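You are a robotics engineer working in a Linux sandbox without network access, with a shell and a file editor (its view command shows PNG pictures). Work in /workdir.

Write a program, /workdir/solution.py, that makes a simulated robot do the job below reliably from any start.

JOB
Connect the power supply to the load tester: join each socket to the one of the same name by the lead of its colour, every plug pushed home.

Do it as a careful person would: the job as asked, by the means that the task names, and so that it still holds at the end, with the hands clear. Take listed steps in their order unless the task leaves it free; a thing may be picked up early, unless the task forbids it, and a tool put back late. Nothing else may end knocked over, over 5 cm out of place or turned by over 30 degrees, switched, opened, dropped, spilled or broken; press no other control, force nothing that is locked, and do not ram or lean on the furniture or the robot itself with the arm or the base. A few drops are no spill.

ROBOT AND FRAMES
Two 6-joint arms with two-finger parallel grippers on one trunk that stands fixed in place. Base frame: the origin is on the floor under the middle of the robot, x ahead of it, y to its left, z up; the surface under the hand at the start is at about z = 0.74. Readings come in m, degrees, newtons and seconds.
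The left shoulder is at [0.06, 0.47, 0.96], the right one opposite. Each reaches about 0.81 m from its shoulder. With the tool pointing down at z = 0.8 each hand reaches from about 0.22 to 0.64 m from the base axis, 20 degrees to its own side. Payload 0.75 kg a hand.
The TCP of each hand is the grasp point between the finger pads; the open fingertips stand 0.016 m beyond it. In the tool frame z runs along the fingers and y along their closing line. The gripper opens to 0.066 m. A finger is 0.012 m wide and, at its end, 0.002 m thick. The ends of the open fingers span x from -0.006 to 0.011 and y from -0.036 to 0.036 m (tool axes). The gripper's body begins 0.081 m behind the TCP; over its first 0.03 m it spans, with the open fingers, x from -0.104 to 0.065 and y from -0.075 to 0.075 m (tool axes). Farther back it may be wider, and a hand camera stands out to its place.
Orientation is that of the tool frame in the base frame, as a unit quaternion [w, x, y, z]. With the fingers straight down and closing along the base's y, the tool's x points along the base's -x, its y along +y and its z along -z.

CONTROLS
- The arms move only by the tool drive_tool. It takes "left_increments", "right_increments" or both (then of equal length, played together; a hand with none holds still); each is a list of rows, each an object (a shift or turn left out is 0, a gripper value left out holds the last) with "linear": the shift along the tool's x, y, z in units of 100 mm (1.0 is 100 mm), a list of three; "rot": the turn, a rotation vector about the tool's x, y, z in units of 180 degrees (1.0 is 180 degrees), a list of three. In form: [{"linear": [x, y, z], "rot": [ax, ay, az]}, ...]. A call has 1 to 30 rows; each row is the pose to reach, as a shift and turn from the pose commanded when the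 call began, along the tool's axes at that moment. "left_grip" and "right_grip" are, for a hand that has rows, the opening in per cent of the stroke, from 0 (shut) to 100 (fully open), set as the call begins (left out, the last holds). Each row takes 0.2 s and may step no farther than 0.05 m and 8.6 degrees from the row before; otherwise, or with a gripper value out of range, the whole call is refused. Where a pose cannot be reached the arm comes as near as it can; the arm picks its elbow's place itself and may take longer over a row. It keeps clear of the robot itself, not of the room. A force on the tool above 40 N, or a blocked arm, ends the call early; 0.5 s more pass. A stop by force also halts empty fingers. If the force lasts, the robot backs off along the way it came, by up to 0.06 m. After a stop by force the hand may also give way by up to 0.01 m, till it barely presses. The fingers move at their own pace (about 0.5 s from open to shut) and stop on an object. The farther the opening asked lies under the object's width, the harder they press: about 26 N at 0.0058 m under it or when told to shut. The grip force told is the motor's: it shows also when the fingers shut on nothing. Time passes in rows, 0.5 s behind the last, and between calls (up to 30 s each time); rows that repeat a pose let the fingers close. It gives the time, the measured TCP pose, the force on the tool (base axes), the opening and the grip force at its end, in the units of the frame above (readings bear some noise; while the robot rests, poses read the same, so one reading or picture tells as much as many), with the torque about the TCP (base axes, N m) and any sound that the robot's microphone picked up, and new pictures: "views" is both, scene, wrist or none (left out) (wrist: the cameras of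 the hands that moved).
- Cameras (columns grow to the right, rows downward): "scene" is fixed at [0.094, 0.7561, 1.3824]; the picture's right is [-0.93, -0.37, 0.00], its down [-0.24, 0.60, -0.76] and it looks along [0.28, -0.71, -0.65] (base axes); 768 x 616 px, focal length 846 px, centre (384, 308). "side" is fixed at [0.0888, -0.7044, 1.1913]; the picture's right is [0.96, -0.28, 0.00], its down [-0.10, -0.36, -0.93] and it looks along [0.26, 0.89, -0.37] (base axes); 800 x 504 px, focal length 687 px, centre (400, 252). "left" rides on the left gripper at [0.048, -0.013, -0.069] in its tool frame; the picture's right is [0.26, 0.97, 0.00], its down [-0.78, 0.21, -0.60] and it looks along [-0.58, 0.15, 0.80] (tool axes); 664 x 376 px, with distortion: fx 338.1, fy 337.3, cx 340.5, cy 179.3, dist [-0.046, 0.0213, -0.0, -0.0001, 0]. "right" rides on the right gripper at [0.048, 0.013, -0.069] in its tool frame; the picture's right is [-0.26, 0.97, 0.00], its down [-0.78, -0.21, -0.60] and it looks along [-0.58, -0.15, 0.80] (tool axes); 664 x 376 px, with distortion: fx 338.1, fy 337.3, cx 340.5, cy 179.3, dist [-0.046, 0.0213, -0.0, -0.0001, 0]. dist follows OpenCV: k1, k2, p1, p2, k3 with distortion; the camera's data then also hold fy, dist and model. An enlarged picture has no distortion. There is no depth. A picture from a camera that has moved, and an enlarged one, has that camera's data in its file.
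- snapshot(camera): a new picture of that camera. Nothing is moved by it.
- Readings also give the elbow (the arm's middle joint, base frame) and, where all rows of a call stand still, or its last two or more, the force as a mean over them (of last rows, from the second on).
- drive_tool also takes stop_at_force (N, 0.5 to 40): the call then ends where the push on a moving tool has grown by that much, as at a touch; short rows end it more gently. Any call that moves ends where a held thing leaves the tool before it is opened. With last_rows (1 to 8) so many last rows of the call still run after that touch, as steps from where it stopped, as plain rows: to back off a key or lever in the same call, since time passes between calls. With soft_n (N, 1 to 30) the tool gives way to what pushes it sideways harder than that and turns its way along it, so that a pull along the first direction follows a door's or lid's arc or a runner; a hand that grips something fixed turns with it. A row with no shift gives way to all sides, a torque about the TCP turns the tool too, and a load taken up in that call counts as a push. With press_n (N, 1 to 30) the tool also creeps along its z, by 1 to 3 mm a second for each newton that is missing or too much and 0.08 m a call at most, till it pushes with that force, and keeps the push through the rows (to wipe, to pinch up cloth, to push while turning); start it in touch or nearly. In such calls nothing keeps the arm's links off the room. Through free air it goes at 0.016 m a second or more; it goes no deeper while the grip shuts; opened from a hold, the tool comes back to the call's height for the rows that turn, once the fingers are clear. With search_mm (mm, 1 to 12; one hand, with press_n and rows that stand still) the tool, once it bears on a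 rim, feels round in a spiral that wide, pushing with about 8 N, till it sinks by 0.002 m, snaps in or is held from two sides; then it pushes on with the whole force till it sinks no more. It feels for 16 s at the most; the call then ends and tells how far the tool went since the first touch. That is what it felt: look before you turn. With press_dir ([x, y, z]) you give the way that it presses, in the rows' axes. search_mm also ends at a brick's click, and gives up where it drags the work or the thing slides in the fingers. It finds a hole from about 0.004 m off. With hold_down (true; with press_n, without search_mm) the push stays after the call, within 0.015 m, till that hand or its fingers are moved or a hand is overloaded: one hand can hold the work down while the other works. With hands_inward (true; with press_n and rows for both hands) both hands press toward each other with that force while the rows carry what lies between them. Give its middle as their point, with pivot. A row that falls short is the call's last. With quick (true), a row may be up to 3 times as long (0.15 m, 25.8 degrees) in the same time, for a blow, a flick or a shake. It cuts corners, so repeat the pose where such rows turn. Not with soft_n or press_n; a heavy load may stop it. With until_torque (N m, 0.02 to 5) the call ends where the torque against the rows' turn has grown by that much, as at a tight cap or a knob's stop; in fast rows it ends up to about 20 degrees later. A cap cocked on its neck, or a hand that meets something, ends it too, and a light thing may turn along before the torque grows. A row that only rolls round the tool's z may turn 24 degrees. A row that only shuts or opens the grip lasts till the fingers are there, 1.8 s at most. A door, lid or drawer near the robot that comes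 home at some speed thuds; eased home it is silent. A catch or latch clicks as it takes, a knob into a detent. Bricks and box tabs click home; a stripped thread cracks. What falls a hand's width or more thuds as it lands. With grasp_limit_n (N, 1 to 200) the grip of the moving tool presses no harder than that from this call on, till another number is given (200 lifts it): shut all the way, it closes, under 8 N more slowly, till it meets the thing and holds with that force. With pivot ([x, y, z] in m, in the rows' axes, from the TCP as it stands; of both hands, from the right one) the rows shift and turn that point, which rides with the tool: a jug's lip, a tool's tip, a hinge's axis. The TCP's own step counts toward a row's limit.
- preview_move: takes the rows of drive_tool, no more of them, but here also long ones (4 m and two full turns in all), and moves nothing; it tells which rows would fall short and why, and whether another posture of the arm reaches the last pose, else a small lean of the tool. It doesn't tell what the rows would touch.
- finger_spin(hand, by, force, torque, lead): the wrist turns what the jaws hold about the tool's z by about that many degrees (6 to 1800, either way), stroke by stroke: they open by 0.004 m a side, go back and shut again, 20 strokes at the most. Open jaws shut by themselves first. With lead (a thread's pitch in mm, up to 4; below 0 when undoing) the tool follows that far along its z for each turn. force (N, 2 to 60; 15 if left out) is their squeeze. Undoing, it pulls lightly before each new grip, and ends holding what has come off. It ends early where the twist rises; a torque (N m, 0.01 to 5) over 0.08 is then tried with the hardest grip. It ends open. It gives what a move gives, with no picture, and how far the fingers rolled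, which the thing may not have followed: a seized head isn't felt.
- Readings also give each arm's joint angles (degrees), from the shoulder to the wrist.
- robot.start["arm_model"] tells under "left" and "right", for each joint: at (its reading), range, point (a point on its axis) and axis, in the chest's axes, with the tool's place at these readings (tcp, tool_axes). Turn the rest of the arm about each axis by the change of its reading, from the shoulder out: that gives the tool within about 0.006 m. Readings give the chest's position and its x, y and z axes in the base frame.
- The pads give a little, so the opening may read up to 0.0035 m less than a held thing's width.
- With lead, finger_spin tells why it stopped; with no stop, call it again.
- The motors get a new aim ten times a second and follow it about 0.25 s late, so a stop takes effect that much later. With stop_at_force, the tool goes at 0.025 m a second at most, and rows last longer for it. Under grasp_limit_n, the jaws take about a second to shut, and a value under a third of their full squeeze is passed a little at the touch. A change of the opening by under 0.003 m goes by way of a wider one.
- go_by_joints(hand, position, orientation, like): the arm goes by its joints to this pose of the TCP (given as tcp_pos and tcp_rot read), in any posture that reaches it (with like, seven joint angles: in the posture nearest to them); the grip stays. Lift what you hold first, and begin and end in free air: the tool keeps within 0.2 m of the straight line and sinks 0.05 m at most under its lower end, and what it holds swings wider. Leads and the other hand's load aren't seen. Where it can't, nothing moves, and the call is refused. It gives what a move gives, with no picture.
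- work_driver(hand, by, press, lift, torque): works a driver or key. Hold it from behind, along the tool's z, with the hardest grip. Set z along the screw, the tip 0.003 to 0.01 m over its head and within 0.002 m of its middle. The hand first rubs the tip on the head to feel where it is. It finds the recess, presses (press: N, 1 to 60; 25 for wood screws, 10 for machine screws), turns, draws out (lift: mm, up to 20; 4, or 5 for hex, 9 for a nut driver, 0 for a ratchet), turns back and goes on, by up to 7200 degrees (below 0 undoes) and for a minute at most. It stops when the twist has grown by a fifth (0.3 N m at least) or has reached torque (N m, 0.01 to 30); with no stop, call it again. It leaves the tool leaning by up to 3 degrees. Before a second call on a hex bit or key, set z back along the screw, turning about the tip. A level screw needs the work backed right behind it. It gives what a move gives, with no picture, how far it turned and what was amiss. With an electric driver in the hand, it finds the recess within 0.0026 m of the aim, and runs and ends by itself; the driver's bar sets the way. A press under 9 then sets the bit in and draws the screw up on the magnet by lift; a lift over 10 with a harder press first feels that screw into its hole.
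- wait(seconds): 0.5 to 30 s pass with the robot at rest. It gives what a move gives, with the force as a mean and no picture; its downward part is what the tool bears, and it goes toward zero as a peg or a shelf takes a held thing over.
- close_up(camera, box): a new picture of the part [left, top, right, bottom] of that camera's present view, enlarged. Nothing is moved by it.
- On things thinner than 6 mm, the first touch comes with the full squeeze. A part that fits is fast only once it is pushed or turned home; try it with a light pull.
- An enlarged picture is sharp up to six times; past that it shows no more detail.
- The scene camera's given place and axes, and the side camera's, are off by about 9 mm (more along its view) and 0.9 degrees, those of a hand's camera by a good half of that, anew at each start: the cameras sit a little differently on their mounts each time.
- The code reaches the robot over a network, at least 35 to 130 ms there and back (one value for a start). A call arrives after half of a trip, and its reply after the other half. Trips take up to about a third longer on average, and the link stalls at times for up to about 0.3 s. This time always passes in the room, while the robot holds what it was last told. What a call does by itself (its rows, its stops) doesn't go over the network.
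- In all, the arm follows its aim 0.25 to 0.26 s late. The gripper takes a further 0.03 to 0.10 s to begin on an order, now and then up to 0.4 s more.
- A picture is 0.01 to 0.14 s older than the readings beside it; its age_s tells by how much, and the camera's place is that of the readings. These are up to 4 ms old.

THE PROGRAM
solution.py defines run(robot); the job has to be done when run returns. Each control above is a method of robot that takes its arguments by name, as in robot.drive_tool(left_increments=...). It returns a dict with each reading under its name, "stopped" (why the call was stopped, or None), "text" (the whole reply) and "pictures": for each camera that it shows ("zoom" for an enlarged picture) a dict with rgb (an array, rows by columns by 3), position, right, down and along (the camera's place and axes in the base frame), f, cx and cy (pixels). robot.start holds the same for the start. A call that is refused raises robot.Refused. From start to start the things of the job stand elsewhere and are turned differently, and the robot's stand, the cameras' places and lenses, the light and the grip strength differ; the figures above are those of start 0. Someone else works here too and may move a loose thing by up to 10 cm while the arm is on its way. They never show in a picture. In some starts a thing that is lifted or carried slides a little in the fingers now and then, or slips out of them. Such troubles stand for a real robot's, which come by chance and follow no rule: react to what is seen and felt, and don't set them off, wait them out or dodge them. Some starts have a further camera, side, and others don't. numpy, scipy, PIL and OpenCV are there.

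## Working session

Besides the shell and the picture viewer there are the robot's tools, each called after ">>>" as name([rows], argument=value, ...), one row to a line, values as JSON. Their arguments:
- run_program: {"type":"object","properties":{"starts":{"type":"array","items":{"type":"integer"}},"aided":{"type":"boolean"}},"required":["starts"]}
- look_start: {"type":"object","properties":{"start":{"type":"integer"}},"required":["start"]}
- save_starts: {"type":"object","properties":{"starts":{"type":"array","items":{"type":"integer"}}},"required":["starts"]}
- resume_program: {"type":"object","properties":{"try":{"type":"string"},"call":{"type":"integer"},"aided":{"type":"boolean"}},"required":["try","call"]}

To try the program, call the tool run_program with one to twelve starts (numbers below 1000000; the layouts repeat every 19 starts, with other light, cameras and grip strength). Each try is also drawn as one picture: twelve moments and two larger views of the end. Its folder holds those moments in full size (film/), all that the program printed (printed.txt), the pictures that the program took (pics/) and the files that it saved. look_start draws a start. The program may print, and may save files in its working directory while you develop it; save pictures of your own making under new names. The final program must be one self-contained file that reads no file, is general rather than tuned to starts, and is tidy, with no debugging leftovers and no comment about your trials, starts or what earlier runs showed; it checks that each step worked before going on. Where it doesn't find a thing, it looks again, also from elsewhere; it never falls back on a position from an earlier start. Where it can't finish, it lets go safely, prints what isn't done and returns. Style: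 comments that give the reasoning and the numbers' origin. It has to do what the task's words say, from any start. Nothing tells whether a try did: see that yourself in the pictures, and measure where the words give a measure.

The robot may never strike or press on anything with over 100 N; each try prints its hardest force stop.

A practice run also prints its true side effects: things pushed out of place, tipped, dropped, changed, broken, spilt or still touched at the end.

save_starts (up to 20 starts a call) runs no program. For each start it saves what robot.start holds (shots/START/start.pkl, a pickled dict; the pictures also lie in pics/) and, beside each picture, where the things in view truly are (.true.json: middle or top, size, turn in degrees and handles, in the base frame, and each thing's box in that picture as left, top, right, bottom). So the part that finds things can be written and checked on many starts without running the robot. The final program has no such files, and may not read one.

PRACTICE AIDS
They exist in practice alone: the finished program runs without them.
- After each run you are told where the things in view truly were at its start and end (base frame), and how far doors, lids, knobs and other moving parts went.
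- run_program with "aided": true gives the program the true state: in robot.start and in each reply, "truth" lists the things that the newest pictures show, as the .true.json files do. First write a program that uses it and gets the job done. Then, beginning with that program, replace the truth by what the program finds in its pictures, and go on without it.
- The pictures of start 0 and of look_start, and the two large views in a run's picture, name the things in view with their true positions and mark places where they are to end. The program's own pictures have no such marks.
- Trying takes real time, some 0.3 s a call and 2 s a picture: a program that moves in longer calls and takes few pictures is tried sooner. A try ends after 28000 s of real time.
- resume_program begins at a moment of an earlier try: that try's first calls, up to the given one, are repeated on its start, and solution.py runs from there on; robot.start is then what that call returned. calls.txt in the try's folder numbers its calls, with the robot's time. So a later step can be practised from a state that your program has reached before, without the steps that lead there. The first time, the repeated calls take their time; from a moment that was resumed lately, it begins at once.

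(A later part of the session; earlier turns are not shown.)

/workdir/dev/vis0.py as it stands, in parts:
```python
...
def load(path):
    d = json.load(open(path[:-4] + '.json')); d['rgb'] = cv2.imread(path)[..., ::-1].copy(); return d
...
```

```bash
cd /workdir/dev; cat p5.py rec.py lib.py replay.py e10.py e11.py
```

```text
# ---------------------------------------------------------------- handling

TIP = np.array([3.3, 0, 16]) * MM  # the middle between the fingertips, in the tool frame
NOSE = 22.6 * MM                   # from a plug's middle to the end of its nose
HOME = 12.9 * MM                   # from a plug's middle to the panel, when it is home


def grip_on(lean, height=-2.0):
    """A plug's pose in the tool frame, with the fingertips on the rear half of its body."""
    R = tool_axes(lean)
    return inverse(pose(np.array([-2, 0, height]) * MM - R @ TIP, R))


class Hands:
    """Looking, picking and plugging in."""

    def __init__(self, robot):
        self.rig = Rig(robot)
        self.left, self.right = self.arms = self.rig.arms
        self.bench = Bench(self.arms)
        self.lying = {colour: [] for colour in COLOURS}

    def aimed(self, arm, target, R, distance):
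        """The tool pose from which the camera sees `target` just below the fingertips."""
        eye = arm.mount[:3, 3]
        sight = eye + unit(np.array([9, 0, 25]) * MM - eye) * distance
        return pose(target - R @ sight, R)

    def look_from(self, goals):
        """Go to those of the poses that are in reach, and take pictures there."""
        routes = {arm: [T] for arm, T in goals.items() if arm.margin(T) > 2 * DEG}
        return self.rig.drive(routes, pace=36, hold=1, look=True) if routes else {}

    def calibrate(self):
        """Find the boxes, and learn the arms' errors by seeing them from several sides."""
        rig, bench = self.rig, self.bench
        for arm in self.arms:
            rig.sync(arm)
        seen = [rig.rest(self.arms, 3, {arm: STROKE for arm in self.arms}, look=True)]
        for arm in self.arms:
            bench.fit_fingers(arm, [seen[0][arm]])
        # The bench lies ahead; sweep along it till both boxes have shown.
        for side in (0, 0.09, -0.09, 0.18, -0.18):
            seen.append(self.look_from({arm: self.aimed(arm, (0.49, y + side, TABLE + 0.03), tool_axes(28 * DEG), 0.28)
                                        for arm, y in zip(self.arms, (0.2, -0.07))}))
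            for view in seen[-1].values():
                bench.search(view)
            if len(bench.boxes) == 2:
                break
        else:
            return False
        for yaw, lean, roll, distance in ((0, 15, 0, 0.22), (28, 22, 8, 0.22), (25, 36, -10, 0.19),
                                          (-5, 30, 0, 0.19), (-25, 36, 10, 0.21), (-28, 18, -8, 0.23)):
            R = turned(yaw * DEG, 0, roll * DEG) @ tool_axes(lean * DEG)
            seen.append(self.look_from({arm: self.aimed(arm, place(bench.boxes[box], (0, 0, 0.035)), R, distance)
                                        for arm, box in zip(self.arms, BOXES)}))
            for view in seen[-1].values():
                bench.search(view)
        for arm in self.arms:
            bench.fit_fingers(arm, [views[arm] for views in seen if arm in views])
        bench.adjust()
        # With the errors roughly known, panels that were only partly in view count as well.
        bench.sightings = []
        for views in seen[1:]:
            for view, box in itertools.product(views.values(), BOXES):
                bench.sight(view, box, (5, 3, 1.5, 0.7))
        bench.adjust()
        return True

    def plugs_in(self, view, colour, near=None, within=0.0):
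        """Loose plugs in a view, as (worth, pose), optionally only those near a place."""
        camera = view.arm.camera(view)
        view.screens = view.arm.screens(1.0) + self.bench.screens(camera)

        def wanted(point):
            return 0.1 < point[0] < 0.65 and (near is None or norm(point - near) < within)

        found = []
        for fit in find_plugs(view, camera, colour, TABLE, wanted):
            whole = len(Plug(colour).edges(inverse(fit.T)[:3, 3]).points)
            print(colour, (camera @ fit.T)[:3, 3].round(3), round(fit.likeness, 2), fit.found, fit.expected, whole, file=LOG)  # dev
            if fit.likeness > 0.55 and fit.share > 0.5 and fit.found > 0.4 * whole:
                found.append((fit.likeness + fit.found / whole - norm(fit.T[:3, 3]), camera @ fit.T))
        return found

    def survey(self):
        """Look the table over from above and note where the loose plugs lie."""
        front, middle = self.bench.boxes['supply'][0, 3], np.mean([T[1, 3] for T in self.bench.boxes.values()])
        found, self.overview = {colour: [] for colour in COLOURS}, []
        for depth, apart, lean in ((0.27, 0.20, -12), (0.17, 0.16, -10), (0.07, 0.20, -5)):
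            views = self.look_from({arm: self.aimed(arm, (front - depth, middle + side * apart, TABLE), tool_axes(lean * DEG), 0.32)
                                    for arm, side in zip(self.arms, (1, -1))})
            self.overview += views.values()
            for view, colour in itertools.product(views.values(), COLOURS):
                found[colour] += self.plugs_in(view, colour)
        for colour in COLOURS:
            self.lying[colour] = []
            for _, T in sorted(found[colour], key=lambda item: -item[0]):
                if all(norm(T[:3, 3] - other[:3, 3]) > 0.025 for other in self.lying[colour]):
                    self.lying[colour].append(T)
            self.lying[colour] = sorted(self.lying[colour][:2], key=lambda T: -T[1, 3])

    def pick(self, colour, plugs, leans):
        """Grasp plugs, one an arm. Two looks on the way down make up for the arm's errors."""
        rig, width = self.rig, WIDTH[colour] * MM
        plugs = dict(plugs)

        def above(arm, up, back=0.0):
            return shifted(plugs[arm] @ pose((-back * MM, 0, 0)), up * MM * UP) @ inverse(grip_on(leans[arm]))

        rig.drive({arm: [above(arm, 100, 30)] for arm in plugs}, openings={arm: min(STROKE, width + 24 * MM) for arm in plugs})
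        for up, back in ((42, 25), (17, 0)):
            views = rig.drive({arm: [above(arm, up, back)] for arm in plugs}, pace=15, hold=1, look=True)
            for arm, view in views.items():
                found = self.plugs_in(view, colour, plugs[arm][:3, 3], 0.03)
                if not found:
                    raise Setback(f'the {colour} plug is not where it was')
                new = max(found, key=lambda item: item[0])[1]
                print('refit', arm.hand, (step_to(plugs[arm], new) / np.r_[[MM] * 3, [DEG] * 3]).round(1), file=LOG)  # dev
                plugs[arm] = new
        rig.drive({arm: [above(arm, 15)] for arm in plugs}, pace=6, hold=1, openings={arm: width + 9 * MM for arm in plugs})
        rig.settle({arm: above(arm, 15) for arm in plugs}, 1.5, 2)
        rig.drive({arm: [above(arm, 0)] for arm in plugs}, pace=5, hold=1)
        rig.settle({arm: above(arm, 0) for arm in plugs}, 1.2, 2)
        for arm, view in rig.rest(plugs, look=True).items():  # dev
            print('down', arm.hand, step_to(above(arm, 0), arm.tool) / U, (arm.tool @ pose(TIP))[:3, 3] * 1000, arm.force, file=LOG)  # dev
            arm.grip = inverse(arm.tool) @ plugs[arm]; self.see_grip(view, colour)  # dev
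        for arm, view in rig.rest(plugs, 3, {arm: 0 for arm in plugs}, look=True).items():
            print('shut', arm.hand, step_to(above(arm, 0), arm.tool) / U, (arm.tool @ pose(TIP))[:3, 3] * 1000, arm.force, file=LOG)  # dev
            self.see_grip(view, colour)  # dev
        for arm in plugs:
            arm.grip = inverse(arm.tool) @ plugs[arm]
            print('grip', arm.hand, arm.opening, (step_to(grip_on(leans[arm]), arm.grip) / np.r_[[MM] * 3, [DEG] * 3]).round(1), file=LOG)  # dev
            # The fingers have centred the plug and squared it up.
            step = step_to(grip_on(leans[arm]), arm.grip) * (1, 0, 1, 0, 1, 0)
            arm.grip = stepped(grip_on(leans[arm]), step)

    def see_grip(self, view, colour):
        """Measure how the held plug sits. It can only slide and tip between the fingers."""
        arm = view.arm
        view.screens = arm.screens(0.0)
        prior = inverse(arm.mount) @ arm.grip
        spread = np.diag([2 * MM, 0.3 * MM, 1.5 * MM, 0.7 * DEG, 3 * DEG, 0.7 * DEG]) ** 2
        fit = fit_edges(view, Plug(colour), prior, prior, spread, (3, 1.5, 0.8, 0.5))
        print('held', arm.hand, fit.found, fit.expected, step_to(prior, fit.T) / U, 'tip in plug', place(inverse(arm.mount @ fit.T), TIP) / MM, 'lean', round(np.arctan2(*(arm.mount @ fit.T)[[2, 0], 0] * (1, -1)) / DEG, 1), file=LOG)  # dev
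        SHOWN.append((view, [fit]))  # dev
        if fit.share > 0.5:
            arm.grip = arm.mount @ fit.T
        view.screens = arm.screens(1.0) + [(part, inverse(fit.T), 0.6) for part in Plug(colour).parts]
        return fit


import io, pickle, traceback, time, os
LOG, SHOWN = io.StringIO(), []
U = np.r_[[MM] * 3, [DEG] * 3]
np.set_printoptions(precision=2, suppress=True, linewidth=220)


class Recorder:
    def __init__(self, robot):
        self.robot, self.start, self.Refused = robot, robot.start, robot.Refused
        self.calls = [('start', {}, self.slim(robot.start))]
        self.waited, self.t0 = 0.0, time.time()

    def slim(self, reply):
        out = dict(reply)
        out['pictures'] = {k: {a: b for a, b in p.items() if a != 'rgb'} for k, p in (reply.get('pictures') or {}).items()}
        return out

    def __getattr__(self, name):
        def call(**kw):
            t = time.time()
            try:
                reply = getattr(self.robot, name)(**kw)
            except self.Refused as e:
                self.calls.append((name, pickle.loads(pickle.dumps(kw)), str(e)))
                print(f'#{len(self.calls) - 1} {name} REFUSED {e}'[:300], file=LOG)
                raise
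            t = time.time() - t
            self.waited += t
            self.calls.append((name, pickle.loads(pickle.dumps(kw)), self.slim(reply)))
            extra = [f'{k}: {v}'[:260] for k, v in reply.items() if isinstance(v, str) and k != 'text']
            print(f"#{len(self.calls) - 1} t={reply.get('time_s')} {name} [{t:.1f}s]", *([list(reply['pictures'])] if reply.get('pictures') else []), *extra, file=LOG)
            return reply
        return call


class _Saver(pickle.Pickler):
    def persistent_id(self, obj):
        if isinstance(obj, type) and globals().get(obj.__name__) is obj and obj.__module__ == __name__:
            return obj.__name__
        if isinstance(obj, Recorder):
            return '*robot'


def checkpoint(H, tag=''):
    if 'REPLAY' not in globals():
        with open(f'cp_{len(H.rig.robot.calls) - 1:03d}{tag}.pkl', 'wb') as f:
            _Saver(f).dump(H)


def restore(path, robot):
    class Loader(pickle.Unpickler):
        def persistent_load(self, name):
            return robot if name == '*robot' else globals()[name]
    return Loader(open(path, 'rb')).load()


_run = run


def run(robot):
    rec = Recorder(robot)
    try:
        _run(rec)
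    except Exception:
        print(traceback.format_exc()[-1200:])
    finally:
        print(f'real {time.time() - rec.t0:.0f}s, in calls {rec.waited:.0f}s, calls {len(rec.calls)}', file=LOG)
        if 'REPLAY' not in globals():
            pickle.dump(rec.calls, open('calls.pkl', 'wb'))
            open('log.txt', 'w').write(LOG.getvalue())
import glob, json, pickle, sys, io
sys.path.insert(0, "/workdir/dev"); LOG, SHOWN = io.StringIO(), []
for _f in sorted(glob.glob('/workdir/dev/p[0-9]*.py')):
    exec(compile(open(_f).read(), _f, 'exec'))
np.set_printoptions(precision=2, suppress=True, linewidth=200)
def loadpic(path):
    d = json.load(open(path[:-4] + '.json')); d['rgb'] = cv2.imread(path)[..., ::-1].copy(); return d
def start(s): return pickle.load(open(f'/workdir/shots/{s}/start.pkl', 'rb'))
def readpose(r, h):
    q = r[h + '_tcp_rot']; return pose(r[h + '_tcp_pos'], Rotation.from_quat([*q[1:], q[0]]).as_matrix())
def show(step): return np.r_[step[:3] / MM, step[3:] / DEG]
from mont import mont
def overlay(view, fits, s=1, crop=None):
    im = cv2.resize(np.uint8(view.rgb)[..., ::-1], None, fx=s, fy=s, interpolation=cv2.INTER_CUBIC); allp = []
    for f in fits:
        if not hasattr(f, 'edges'): continue
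        uv = (view.project(place(f.T, f.edges.points)) + 0.5) * s - 0.5; allp.append(uv)
        for p, h in zip(uv, f.hit): cv2.circle(im, tuple(int(round(x * 8)) for x in p), 8, (255, 255, 0) if h else (255, 0, 255), -1, cv2.LINE_AA, 3)
    if crop and allp:
        p = np.concatenate(allp); c = (p.min(0) + p.max(0)) / 2; r = max(p.max(0) - p.min(0)) * 0.5 * 1.6
        M = np.array([[crop / 2 / r, 0, crop / 2 - c[0] * crop / 2 / r], [0, crop / 2 / r, crop / 2 - c[1] * crop / 2 / r]]); im = cv2.warpAffine(im, M, (crop, crop))
    return im
U = np.r_[[MM] * 3, [DEG] * 3]
def restore(path, robot=None):
    class Loader(pickle.Unpickler):
        def persistent_load(self, name):
            return robot if name == '*robot' else globals()[name]
    return Loader(open(path, 'rb')).load()
"""replay(run dir[, source]) runs a program against a try's recorded replies and returns its globals."""
import pickle, os, sys, json, cv2, numpy as np
class Over(BaseException): pass
class Replay:
    class Refused(Exception): pass
    def __init__(self, d, upto=None):
        self.d, self.calls, self.k, self.upto = d, pickle.load(open(d + '/calls.pkl', 'rb')), 0, upto
        import glob
        self.files = {}
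        for cam in ('left', 'right', 'scene', 'side', 'zoom'):
            fs = sorted(glob.glob(f'{d}/pics/*_{cam}.png'), key=lambda f: int(os.path.basename(f).split('_')[0]))
            ks = [k for k, c in enumerate(self.calls) if isinstance(c[2], dict) and cam in c[2]['pictures']]
            self.files.update({(k, cam): f for k, f in zip(ks[::-1], fs[::-1])})
        self.start = self.full(0)
    def full(self, k):
        r = dict(self.calls[k][2]); r['pictures'] = {n: dict(p) for n, p in r['pictures'].items()}
        for n, p in r['pictures'].items():
            im = cv2.imread(self.files[k, n]) if (k, n) in self.files else None
            p['rgb'] = im[..., ::-1].copy() if im is not None else np.zeros((376, 664, 3), np.uint8)
        return r
    def __getattr__(self, name):
        def call(**kw):
            self.k += 1
            if self.k >= len(self.calls) or (self.upto and self.k > self.upto): raise Over
            if self.calls[self.k][0] != name: print('DIVERGED at', self.k, name, self.calls[self.k][0]); raise Over
            if isinstance(self.calls[self.k][2], str): raise self.Refused(self.calls[self.k][2])
            return self.full(self.k)
        return call
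def replay(d, src=None, upto=None, hook=None):
    G = {'__name__': 'sol', 'REPLAY': True}
    exec(compile(open(src or d + '/solution.py').read(), 'sol', 'exec'), G)
    if hook: hook(G)
    R = Replay(d, upto)
    try: G['run'](R)
    except Over: pass
    return G


def run(robot):
    H = Hands(robot); rig, bench = H.rig, H.bench
    H.calibrate(); H.survey(); H.overview = []
    y = bench.boxes['supply'][1, 3]
    colour = 'orange' if y < 0.14 else 'red' if y > 0.22 else 'blue' if bench.boxes['supply'][0, 3] > 0.5 else 'green'
    print(colour, file=LOG)
    plugs = dict(zip(H.arms, H.lying[colour])); leans = {a: 24 * DEG for a in H.arms}
    H.pick(colour, plugs, leans)
    box = dict(zip(H.arms, BOXES))
    def at(arm, gap, y=0, z=0):
        return S[arm] @ pose((-NOSE - gap * MM, y * MM, z * MM)) @ inverse(arm.grip)
    S = {a: bench.socket(box[a], colour) for a in H.arms}
    views = rig.drive({a: [shifted(a.tool, 0.07 * UP)] for a in H.arms}, pace=15, look=True)
    for v in views.values(): H.see_grip(v, colour)
    rig.drive({a: [at(a, 30, 0, 50), at(a, 20)] for a in H.arms}, pace=20)
    def rel(a): return step_to(S[a], a.tool @ a.grip @ pose((NOSE, 0, 0))) / U
    def look(views):
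        for a, v in views.items():
            H.see_grip(v, colour)
            B, fit = bench.sight(v, box[a]); SHOWN[-1][1].append(fit)
            S[a] = B @ pose(socket_at(box[a], colour))
            print('panel', a.hand, fit.found, fit.expected, step_to(bench.socket(box[a], colour), S[a]) / U, 'rel', rel(a), file=LOG)
    look(rig.rest(H.arms, look=True))
    checkpoint(H)
    for y, z in [(0, 0), (0, 0), (1.2, 0), (-1.2, 0), (0, 1.2), (0, -1.2), (2.2, 0), (-2.2, 0), (0, 2.2), (0, -2.2), (1.5, 1.5), (-1.5, -1.5), (0, 0)]:
        look(rig.drive({a: [at(a, 8, y, z)] for a in H.arms}, pace=4, hold=1, look=True))
        rig.drive({a: [at(a, 4.5, y, z)] for a in H.arms}, pace=2, hold=1)
        rig.drive({a: [at(a, 1.5, y, z)] for a in H.arms}, pace=2, hold=1)
        for a in H.arms: print('TRY', a.hand, y, z, rel(a), file=LOG)
        gaps, F = (0, -1.5, -3, -4, -4, -4), (0, 0, 1, 2, 3, 3)
        rig.send({a: a.commands([at(a, g, y, z) for g in gaps], np.outer(F, S[a][:3, 0])) for a in H.arms}, look=True)
        for a in H.arms: print('GOT', a.hand, rel(a), a.force, file=LOG)
        look(rig.views(H.arms))
        rig.drive({a: [at(a, 14, y, z)] for a in H.arms}, pace=5, hold=1)
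    for g in (8, 4.5, 1.5): rig.drive({a: [at(a, g)] for a in H.arms}, pace=3, hold=1)
    rig.send({a: a.commands([at(a, g) for g in gaps], np.outer(F, S[a][:3, 0])) for a in H.arms})
    for a in H.arms:
        if rel(a)[0] < 2: continue
        for f in (4, 7, 10, 13, 16, 19, 22, 25, 28):
            rig.send({a: a.commands([at(a, -9.7)] * 2, np.outer((f, f), S[a][:3, 0]))})
            print('PUSH', a.hand, f, rel(a), a.force, file=LOG)
            if rig.reply.get('heard'): break
        rig.send({a: a.commands([a.tool] * 3, np.outer((f / 2, 0, 0), S[a][:3, 0]))}, look=True)
        look(rig.views([a]))
    rig.rest(H.arms, 3, {a: (WIDTH[colour] + 8) * MM for a in H.arms})
    rig.drive({a: [shifted(a.tool, (-0.02, 0, 0.04))] for a in H.arms}, pace=8, look=True)


def run(robot):
    H = Hands(robot); rig = H.rig
    for a in H.arms: rig.sync(a)
    rig.drive({a: [pose((0.33, y, 0.88), turned(yaw * DEG) @ tool_axes(0))] for a, y, yaw in zip(H.arms, (0.25, -0.2), (90, 0))})
    for cam in ('side', 'scene'):
        v = View(robot.snapshot(camera=cam)['pictures'][cam])
        for a in H.arms:
            c = v.project(place(inverse(v.read) @ a.read, (0, 0, -0.06))); r = 0.15 * v.f[0] / norm(v.read[:3, 3] - a.read[:3, 3])
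            try: robot.close_up(camera=cam, box=[int(x) for x in np.clip(np.r_[c - r, c + r], 0, np.r_[v.size, v.size])])
            except robot.Refused: pass
    out = []
    first = True
    for a, side in zip(H.arms, (1, -1)):
        for y, yaw, lean, roll, z in [(y, 90, 24, 0, 4) for y in (-0.1, 0.0, 0.1, 0.17, 0.25, 0.35, 0.42)] + \
                [(0.2, 90, l, 0, 4) for l in (-20, 0, 8, 15, 24, 33)] + [(0.2, 90, l, r, 4) for l in (0, 15) for r in (10, 20, 30)] + \
                [(0.2, w, 15, 0, 4) for w in (0, 30, 60, 75, 105, 120)] + [(0.2, 90, 24, 0, z) for z in (15, 25, 35, 50, 70)] + [(0.2, 90, 15, 0, z) for z in (15, 25, 35)]:
            xs = np.arange(0.31, 0.162, -0.005)
            R = turned(side * yaw * DEG, 0, side * roll * DEG) @ tool_axes(lean * DEG)
            steps = [step_to(a.command, pose(np.array([x, side * y, TABLE + z * MM]) - R @ TIP, R)) for x in xs]
            r = robot.preview_move(**{a.hand + '_increments': [{'linear': (s[:3] * 10).tolist(), 'rot': (s[3:] / np.pi).tolist()} for s in steps]})
            if first: print('TEXT', r['text'][:1500], list(r), file=LOG); first = False
            print('P', a.hand, y, yaw, lean, roll, z, r['text'].replace('\n', ' ')[:330], file=LOG)
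```

```bash
cd /workdir; grep '^P' runs/012_start5/log.txt | cut -c1-150 | head -80; ls runs
```

```text
P left -0.1 90 24 0 4 left hand would fall short: row 1, 2, 3, 4, 5, 6, 7, 8, 9, 10, 11, 12, 13, 14, 15, 16, 17, 18, 19, 20, 21, 22, 23, 24, 25, 26, 2
P left 0.0 90 24 0 4 left hand would fall short: row 1, 2, 3, 4, 5, 6, 13, 14, 15, 16, 17, 18, 19, 20, 21, 22, 23, 24, 25, 26, 27, 28, 29, 30 (row 1: 
P left 0.1 90 24 0 4 left hand would fall short: row 13, 14, 15, 16, 17, 18, 19, 20, 21, 22, 23, 24, 25, 26, 27, 28, 29, 30 (row 13: the arm would mee
P left 0.17 90 24 0 4 left hand would fall short: row 13, 14, 15, 16, 17, 18, 19, 20, 21, 22, 23, 24, 25, 26, 27, 28, 29, 30 (row 13: the arm would me
P left 0.25 90 24 0 4 left hand would fall short: row 13, 14, 15, 16, 17, 18, 19, 20, 21, 22, 23, 24, 25, 26, 27, 28, 29, 30 (row 13: the arm would me
P left 0.35 90 24 0 4 left hand would fall short: row 13, 14, 15, 16, 17, 18, 19, 20, 21, 22, 23, 24, 25, 26, 27, 28, 29, 30 (row 13: the arm would me
P left 0.42 90 24 0 4 left hand would fall short: row 13, 14, 15, 16, 17, 18, 19, 20, 21, 22, 23, 24, 25, 26, 27, 28, 29, 30 (row 13: the arm would me
P left 0.2 90 -20 0 4 left hand would fall short: row 13, 14, 15, 16, 17, 18, 19, 20, 21, 22, 23, 24, 25, 26, 27, 28, 29, 30 (row 13: the arm would me
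P left 0.2 90 0 0 4 left hand would fall short: row 13, 14, 15, 16, 17, 18, 19, 20, 21, 22, 23, 24, 25, 26, 27, 28, 29, 30 (row 13: the arm would meet
P left 0.2 90 8 0 4 left hand would fall short: row 13, 14, 15, 16, 17, 18, 19, 20, 21, 22, 23, 24, 25, 26, 27, 28, 29, 30 (row 13: the arm would meet
P left 0.2 90 15 0 4 left hand would fall short: row 13, 14, 15, 16, 17, 18, 19, 20, 21, 22, 23, 24, 25, 26, 27, 28, 29, 30 (row 13: the arm would mee
P left 0.2 90 24 0 4 left hand would fall short: row 13, 14, 15, 16, 17, 18, 19, 20, 21, 22, 23, 24, 25, 26, 27, 28, 29, 30 (row 13: the arm would mee
P left 0.2 90 33 0 4 left hand would fall short: row 13, 14, 15, 16, 17, 18, 19, 20, 21, 22, 23, 24, 25, 26, 27, 28, 29, 30 (row 13: the arm would mee
P left 0.2 90 0 10 4 left hand would fall short: row 19, 20, 21, 22, 23, 24, 25, 26, 27, 28, 29, 30 (row 19: the arm would meet the robot's body; shor
P left 0.2 90 0 20 4 left hand would fall short: row 21, 22, 23, 24, 25, 26, 27, 28, 29, 30 (row 21: the arm would meet the robot's body; short by 0.0
P left 0.2 90 0 30 4 left hand would fall short: row 23, 24, 25, 26, 27, 28, 29, 30 (row 23: the arm would meet the robot's body; short by 0.007 m and
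P left 0.2 90 15 10 4 left hand would fall short: row 19, 20, 21, 22, 23, 24, 25, 26, 27, 28, 29, 30 (row 19: the arm would meet the robot's body; sho
P left 0.2 90 15 20 4 left hand would fall short: row 21, 22, 23, 24, 25, 26, 27, 28, 29, 30 (row 21: the arm would meet the robot's body; short by 0.
P left 0.2 90 15 30 4 left hand would fall short: row 22, 23, 24, 25, 26, 27, 28, 29, 30 (row 22: the arm would meet the robot's body; short by 0.003 
P left 0.2 0 15 0 4 left hand would fall short: row 12, 13, 14, 15, 16, 17, 18, 19, 20, 21, 22, 23, 24, 25, 26, 27, 28, 29, 30 (row 12: the arm would 
P left 0.2 30 15 0 4 left hand would fall short: row 15, 16, 17, 18, 19, 20, 21, 22, 23, 24, 25, 26, 27, 28, 29, 30 (row 15: the arm would meet the ro
P left 0.2 60 15 0 4 left hand would fall short: row 12, 13, 14, 15, 16, 17, 18, 19, 20, 21, 22, 23, 24, 25, 26, 27, 28, 29, 30 (row 12: the arm would
P left 0.2 75 15 0 4 left hand would fall short: row 12, 13, 14, 15, 16, 17, 18, 19, 20, 21, 22, 23, 24, 25, 26, 27, 28, 29, 30 (row 12: the arm would
P left 0.2 105 15 0 4 left hand would fall short: row 14, 15, 16, 17, 18, 19, 20, 21, 22, 23, 24, 25, 26, 27, 28, 29, 30 (row 14: the arm would meet t
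P left 0.2 120 15 0 4 left hand would fall short: row 15, 16, 17, 18, 19, 20, 21, 22, 23, 24, 25, 26, 27, 28, 29, 30 (row 15: joint 6 at its end (1 is
P left 0.2 90 24 0 15 left hand would fall short: row 13, 14, 15, 16, 17, 18, 19, 20, 21, 22, 23, 24, 25, 26, 27, 28, 29, 30 (row 13: the arm would me
P left 0.2 90 24 0 25 left hand would fall short: row 16, 17, 18, 19, 20, 21, 22, 23, 24, 25, 26, 27, 28, 29, 30 (row 16: the arm would meet the robot
P left 0.2 90 24 0 35 left hand would fall short: row 16, 17, 18, 19, 20, 21, 22, 23, 24, 25, 26, 27, 28, 29, 30 (row 16: the arm would meet the robot
P left 0.2 90 24 0 50 left hand would fall short: row 17, 18, 19, 20, 21, 22, 23, 24, 25, 26, 27, 28, 29, 30 (row 17: the arm would meet the robot's b
P left 0.2 90 24 0 70 left hand would fall short: row 19, 20, 21, 22, 23, 24, 25, 26, 27, 28, 29, 30 (row 19: the arm would meet the robot's body; sho
P left 0.2 90 15 0 15 left hand would fall short: row 16, 17, 18, 19, 20, 21, 22, 23, 24, 25, 26, 27, 28, 29, 30 (row 16: the arm would meet the robot
P left 0.2 90 15 0 25 left hand would fall short: row 16, 17, 18, 19, 20, 21, 22, 23, 24, 25, 26, 27, 28, 29, 30 (row 16: the arm would meet the robot
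P left 0.2 90 15 0 35 left hand would fall short: row 17, 18, 19, 20, 21, 22, 23, 24, 25, 26, 27, 28, 29, 30 (row 17: the arm would meet the robot's b
P right -0.1 90 24 0 4 right hand would fall short: row 1, 2, 3, 4, 5, 6, 7, 8, 9, 10, 11, 12, 13, 14, 15, 16, 17, 18, 19, 20, 21, 22, 23, 24, 25, 26,
P right 0.0 90 24 0 4 right hand would fall short: row 1, 2, 3, 4, 5, 6, 13, 14, 15, 16, 17, 18, 19, 20, 21, 22, 23, 24, 25, 26, 27, 28, 29, 30 (row 1
P right 0.1 90 24 0 4 right hand would fall short: row 13, 14, 15, 16, 17, 18, 19, 20, 21, 22, 23, 24, 25, 26, 27, 28, 29, 30 (row 13: the arm would m
P right 0.17 90 24 0 4 right hand would fall short: row 13, 14, 15, 16, 17, 18, 19, 20, 21, 22, 23, 24, 25, 26, 27, 28, 29, 30 (row 13: the arm would 
P right 0.25 90 24 0 4 right hand would fall short: row 13, 14, 15, 16, 17, 18, 19, 20, 21, 22, 23, 24, 25, 26, 27, 28, 29, 30 (row 13: the arm would 
P right 0.35 90 24 0 4 right hand would fall short: row 13, 14, 15, 16, 17, 18, 19, 20, 21, 22, 23, 24, 25, 26, 27, 28, 29, 30 (row 13: the arm would 
P right 0.42 90 24 0 4 right hand would fall short: row 13, 14, 15, 16, 17, 18, 19, 20, 21, 22, 23, 24, 25, 26, 27, 28, 29, 30 (row 13: the arm would 
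P right 0.2 90 -20 0 4 right hand would fall short: row 13, 14, 15, 16, 17, 18, 19, 20, 21, 22, 23, 24, 25, 26, 27, 28, 29, 30 (row 13: the arm would 
P right 0.2 90 0 0 4 right hand would fall short: row 13, 14, 15, 16, 17, 18, 19, 20, 21, 22, 23, 24, 25, 26, 27, 28, 29, 30 (row 13: the arm would me
P right 0.2 90 8 0 4 right hand would fall short: row 13, 14, 15, 16, 17, 18, 19, 20, 21, 22, 23, 24, 25, 26, 27, 28, 29, 30 (row 13: the arm would me
P right 0.2 90 15 0 4 right hand would fall short: row 13, 14, 15, 16, 17, 18, 19, 20, 21, 22, 23, 24, 25, 26, 27, 28, 29, 30 (row 13: the arm would m
P right 0.2 90 24 0 4 right hand would fall short: row 13, 14, 15, 16, 17, 18, 19, 20, 21, 22, 23, 24, 25, 26, 27, 28, 29, 30 (row 13: the arm would m
P right 0.2 90 33 0 4 right hand would fall short: row 13, 14, 15, 16, 17, 18, 19, 20, 21, 22, 23, 24, 25, 26, 27, 28, 29, 30 (row 13: the arm would m
P right 0.2 90 0 10 4 right hand would fall short: row 19, 20, 21, 22, 23, 24, 25, 26, 27, 28, 29, 30 (row 19: the arm would meet the robot's body; sh
P right 0.2 90 0 20 4 right hand would fall short: row 21, 22, 23, 24, 25, 26, 27, 28, 29, 30 (row 21: the arm would meet the robot's body; short by 0
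P right 0.2 90 0 30 4 right hand would fall short: row 23, 24, 25, 26, 27, 28, 29, 30 (row 23: the arm would meet the robot's body; short by 0.007 m a
P right 0.2 90 15 10 4 right hand would fall short: row 19, 20, 21, 22, 23, 24, 25, 26, 27, 28, 29, 30 (row 19: the arm would meet the robot's body; s
P right 0.2 90 15 20 4 right hand would fall short: row 21, 22, 23, 24, 25, 26, 27, 28, 29, 30 (row 21: the arm would meet the robot's body; short by 
P right 0.2 90 15 30 4 right hand would fall short: row 22, 23, 24, 25, 26, 27, 28, 29, 30 (row 22: the arm would meet the robot's body; short by 0.00
P right 0.2 0 15 0 4 right hand would fall short: row 11, 12, 13, 14, 15, 16, 17, 18, 19, 20, 21, 22, 23, 24, 25, 26, 27, 28, 29, 30 (row 11: the arm 
P right 0.2 30 15 0 4 right hand would fall short: row 15, 16, 17, 18, 19, 20, 21, 22, 23, 24, 25, 26, 27, 28, 29, 30 (row 15: the arm would meet the 
P right 0.2 60 15 0 4 right hand would fall short: row 12, 13, 14, 15, 16, 17, 18, 19, 20, 21, 22, 23, 24, 25, 26, 27, 28, 29, 30 (row 12: the arm wou
P right 0.2 75 15 0 4 right hand would fall short: row 12, 13, 14, 15, 16, 17, 18, 19, 20, 21, 22, 23, 24, 25, 26, 27, 28, 29, 30 (row 12: the arm wou
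P right 0.2 105 15 0 4 right hand would fall short: row 14, 15, 16, 17, 18, 19, 20, 21, 22, 23, 24, 25, 26, 27, 28, 29, 30 (row 14: the arm would meet
P right 0.2 120 15 0 4 right hand would fall short: row 16, 17, 18, 19, 20, 21, 22, 23, 24, 25, 26, 27, 28, 29, 30 (row 16: joint 6 at its end (1 is a
P right 0.2 90 24 0 15 right hand would fall short: row 13, 14, 15, 16, 17, 18, 19, 20, 21, 22, 23, 24, 25, 26, 27, 28, 29, 30 (row 13: the arm would 
P right 0.2 90 24 0 25 right hand would fall short: row 16, 17, 18, 19, 20, 21, 22, 23, 24, 25, 26, 27, 28, 29, 30 (row 16: the arm would meet the rob
P right 0.2 90 24 0 35 right hand would fall short: row 17, 18, 19, 20, 21, 22, 23, 24, 25, 26, 27, 28, 29, 30 (row 17: the arm would meet the robot's
P right 0.2 90 24 0 50 right hand would fall short: row 17, 18, 19, 20, 21, 22, 23, 24, 25, 26, 27, 28, 29, 30 (row 17: the arm would meet the robot's
P right 0.2 90 24 0 70 right hand would fall short: row 19, 20, 21, 22, 23, 24, 25, 26, 27, 28, 29, 30 (row 19: the arm would meet the robot's body; s
P right 0.2 90 15 0 15 right hand would fall short: row 16, 17, 18, 19, 20, 21, 22, 23, 24, 25, 26, 27, 28, 29, 30 (row 16: the arm would meet the rob
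P right 0.2 90 15 0 25 right hand would fall short: row 16, 17, 18, 19, 20, 21, 22, 23, 24, 25, 26, 27, 28, 29, 30 (row 16: the arm would meet the rob
P right 0.2 90 15 0 35 right hand would fall short: row 17, 18, 19, 20, 21, 22, 23, 24, 25, 26, 27, 28, 29, 30 (row 17: the arm would meet the robot's
002_start0
003_start10
003_start5
004_start5
005_start10
005_start8
006_start3
007_start5
008_start5
009_start5
010_start0
010_start1
010_start10
010_start11
010_start12
010_start2
010_start3
010_start4
010_start6
010_start7
010_start8
010_start9
011_start0
011_start1
011_start6
011_start9
012_start5
```

View /workdir/v/m.jpg

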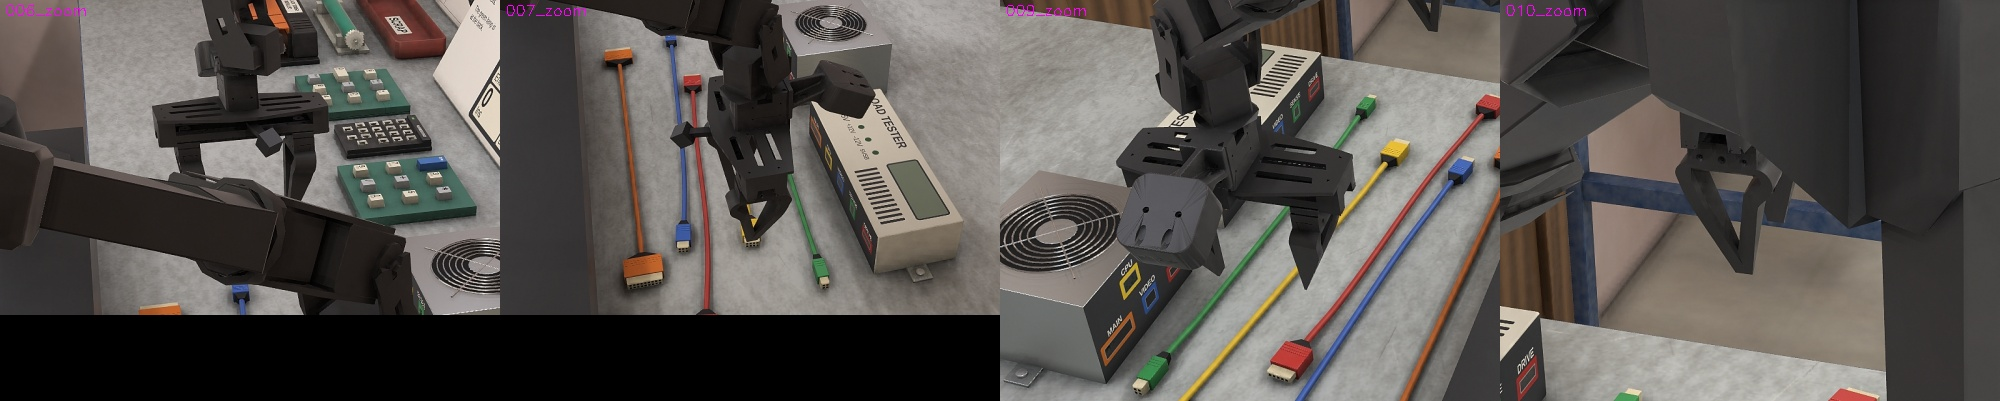

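```bash
cd /workdir/dev; cat t12.py mont.py; ls ../v | head -50; ls ../runs/010_start0; ls ../shots; cat ../shots/0/pics/000_scene.true.json | head -c 2500
```

```text
exec(open('/workdir/dev/lib.py').read())
ims=[]
for n in (0,1,2,3,4,6,7,8,9,10,11,12):
    H=restore(glob.glob(f'runs/010_start{n}/cp_*.pkl')[0])
    xs,ys=np.arange(0.62,0.10,-0.0015),np.arange(0.52,-0.44,-0.0015)
    X=np.stack([*np.meshgrid(xs,ys,indexing='ij'),np.full((len(xs),len(ys)),TABLE+0.004)],-1)
    best=np.zeros(X.shape[:2]); im=np.zeros(X.shape,np.uint8)
    for v in H.overview:
        cam=v.arm.camera(v); v.screens=v.arm.screens(3.0)+H.bench.screens(cam)
        C=place(inverse(cam),X); ok=v.shows(C.reshape(-1,3)).reshape(best.shape)
        w=ok*(cam[2,3]-TABLE)/norm(C)**2
        rgb=sample(np.float32(v.rgb),v.project(C)); m=w>best; im[m]=rgb[m]; best[m]=w[m]
    im=im[...,::-1].copy()
    px=lambda p:(int((0.52-p[1])/0.0015),int((0.62-p[0])/0.0015))
    for b,T in H.bench.boxes.items():
        d,w,h=BOXES[b]; cv2.polylines(im,[np.array([px(place(T,np.array(c)*MM)) for c in ((0,-w/2,0),(0,w/2,0),(d,w/2,0),(d,-w/2,0))])],True,(255,255,255),1)
    for c,L in H.lying.items():
        for T in L: cv2.arrowedLine(im,px(T[:3,3]),px(place(T,(0.045,0,0))),(255,0,255),1)
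    cv2.line(im,px((0.62,0)),px((0.55,0)),(0,255,255),1)
    cv2.putText(im,f"{n}: x={H.bench.boxes['supply'][0,3]:.3f} y={H.bench.boxes['supply'][1,3]:.3f} {[len(L) for L in H.lying.values()]}",(5,15),0,0.5,(0,255,255),1)
    ims.append(im)
mont(ims,'v/m.jpg',3)
import sys, cv2, numpy as np, glob
def mont(files, out, cols=2, flip=False, w=None):
    ims=[]
    for f in files:
        im=cv2.imread(f) if isinstance(f,str) else f
        if flip: im=np.ascontiguousarray(im[::-1,::-1])
        if w: im=cv2.resize(im,(w,int(im.shape[0]*w/im.shape[1])),interpolation=cv2.INTER_AREA)
        if isinstance(f,str): cv2.putText(im,f.split('/')[-1][:-4],(5,15),0,0.5,(255,0,255),1)
        ims.append(im)
    H=max(i.shape[0] for i in ims); W=max(i.shape[1] for i in ims)
    rows=(len(ims)+cols-1)//cols
    M=np.zeros((rows*H,cols*W,3),np.uint8)
    for k,i in enumerate(ims): M[k//cols*H:k//cols*H+i.shape[0],k%cols*W:k%cols*W+i.shape[1]]=i
    cv2.imwrite(out,M)
if __name__=='__main__':
    d=sys.argv[1]; cols=int(sys.argv[2]); flip='f' in sys.argv[3]
    w=''.join(c for c in sys.argv[3] if c.isdigit())
    fs=[]
    for a in sys.argv[4:]: fs+=sorted(glob.glob(f'{d}/pics/{a}*.png'))
    mont(fs,'v/m.jpg',cols,flip,int(w) if w else None)
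m.jpg
m.png
m1.jpg
m2.jpg
plugs.pkl
scenes0.jpg
scenes1.jpg
scenes2.jpg
scenes3.jpg
calls.pkl
calls.txt
cp_013.pkl
film
film.png
log.txt
pics
printed.txt
solution.py
0
1
10
11
12
13
14
15
16
17
18
2
3
4
5
6
7
8
9
{"time_s": 0.0, "things": [{"name": "orange test lead", "centre": [0.228, 0.101, 0.744], "corners": [[0.221, -0.099, 0.746], [0.221, -0.099, 0.746], [0.235, 0.301, 0.746], [0.235, 0.301, 0.746]], "top_z": 0.746, "box": [422, 270, 545, 511]}, {"name": "orange block plug", "centre": [0.236, 0.322, 0.746], "size": [0.042, 0.013, 0.044], "yaw": -2.0, "tilt": 90, "foot_top_z": [0.74, 0.753], "box": [386, 509, 442, 560]}, {"name": "orange block plug", "centre": [0.22, -0.12, 0.746], "size": [0.042, 0.013, 0.044], "yaw": 178.0, "tilt": 90, "foot_top_z": [0.74, 0.753], "box": [528, 247, 567, 276]}, {"name": "blue test lead", "centre": [0.322, 0.131, 0.744], "corners": [[0.278, -0.064, 0.746], [0.278, -0.064, 0.746], [0.366, 0.326, 0.746], [0.366, 0.326, 0.746]], "top_z": 0.746, "box": [284, 276, 492, 493]}, {"name": "blue block plug", "centre": [0.37, 0.347, 0.746], "size": [0.017, 0.013, 0.044], "yaw": -13.0, "tilt": 90, "foot_top_z": [0.74, 0.753], "box": [249, 488, 288, 530]}, {"name": "blue block plug", "centre": [0.274, -0.084, 0.746], "size": [0.017, 0.013, 0.044], "yaw": 167.0, "tilt": 90, "foot_top_z": [0.74, 0.753], "box": [488, 256, 512, 281]}, {"name": "red test lead", "centre": [0.341, 0.032, 0.746], "corners": [[0.316, 0.231, 0.749], [0.354, -0.167, 0.746], [0.354, -0.167, 0.746], [0.316, 0.231, 0.749]], "top_z": 0.749, "box": [370, 221, 460, 432]}, {"name": "red block plug", "centre": [0.312, 0.251, 0.747], "size": [0.026, 0.013, 0.044], "yaw": 11.0, "tilt": 86, "foot_top_z": [0.739, 0.755], "box": [352, 431, 383, 472]}, {"name": "red block plug", "centre":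 [0.354, -0.188, 0.746], "size": [0.026, 0.013, 0.044], "yaw": -178.0, "tilt": 90, "foot_top_z": [0.74, 0.753], "box": [451, 203, 475, 225]}, {"name": "yellow test lead", "centre": [0.451, 0.016, 0.744], "corners": [[0.434, -0.183, 0.746], [0.434, -0.183, 0.746], [0.457, 0.216, 0.746], [0.457, 0.216, 0.746]], "top_z": 0.746, "box": [254, 203, 408, 390]}, {"name": "yellow block plug", "centre": [0.458, 0.237, 0.746], "size": [0.021, 0.013, 0.044], "yaw": -1.0, "tilt": 90, "foot_top_z": [0.74, 0.753], "box": [227, 386, 260, 422]}, {"name": "yellow block plug", "centre": [0.432, -0.204, 0.746], "size": [0.021, 0.013, 0.044], "yaw": 172.0, "tilt": 90, "foot_top_z": [0.74, 0.753], "box": [403, 186, 426, 208]}, {"name": "green test lead", "centre": [0.44, 0.098, 0.746], "corners": [[0.43, 0.298, 0.746], [0.457, -0.101, 0.749], [0.457, -0.101, 0.749], [0.43, 0.298, 0.746]], "top_z": 0.75, "box": [238, 230
```

```bash
cd /workdir; export OMP_NUM_THREADS=1 OPENBLAS_NUM_THREADS=1; python3 - <<'E'
import json,glob
d=json.load(open('shots/0/pics/000_scene.true.json'))
for t in d['things']:
    if 'lead' not in t['name'] and 'plug' not in t['name']: print({k:v for k,v in t.items() if k!='box'})
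for s in range(19):
    names={}
    for f in glob.glob(f'shots/{s}/pics/*.true.json'):
        for t in json.load(open(f))['things']:
            names[(t['name'],tuple(t['centre']))]=t
    print(s, sum('plug' in n[0] for n in names), sum('lead' in n[0] for n in names), end=' | ')
E
python3 dev/t12.py
```

```text
0 10 5 | 1 10 5 | 2 10 5 | 3 9 5 | 4 10 5 | 5 10 5 | 6 10 5 | 7 10 5 | 8 10 5 | 9 10 5 | 10 10 5 | 11 10 5 | 12 10 5 | 13 10 5 | 14 10 5 | 15 10 5 | 16 10 5 | 17 10 5 | 18 10 5 | 
```

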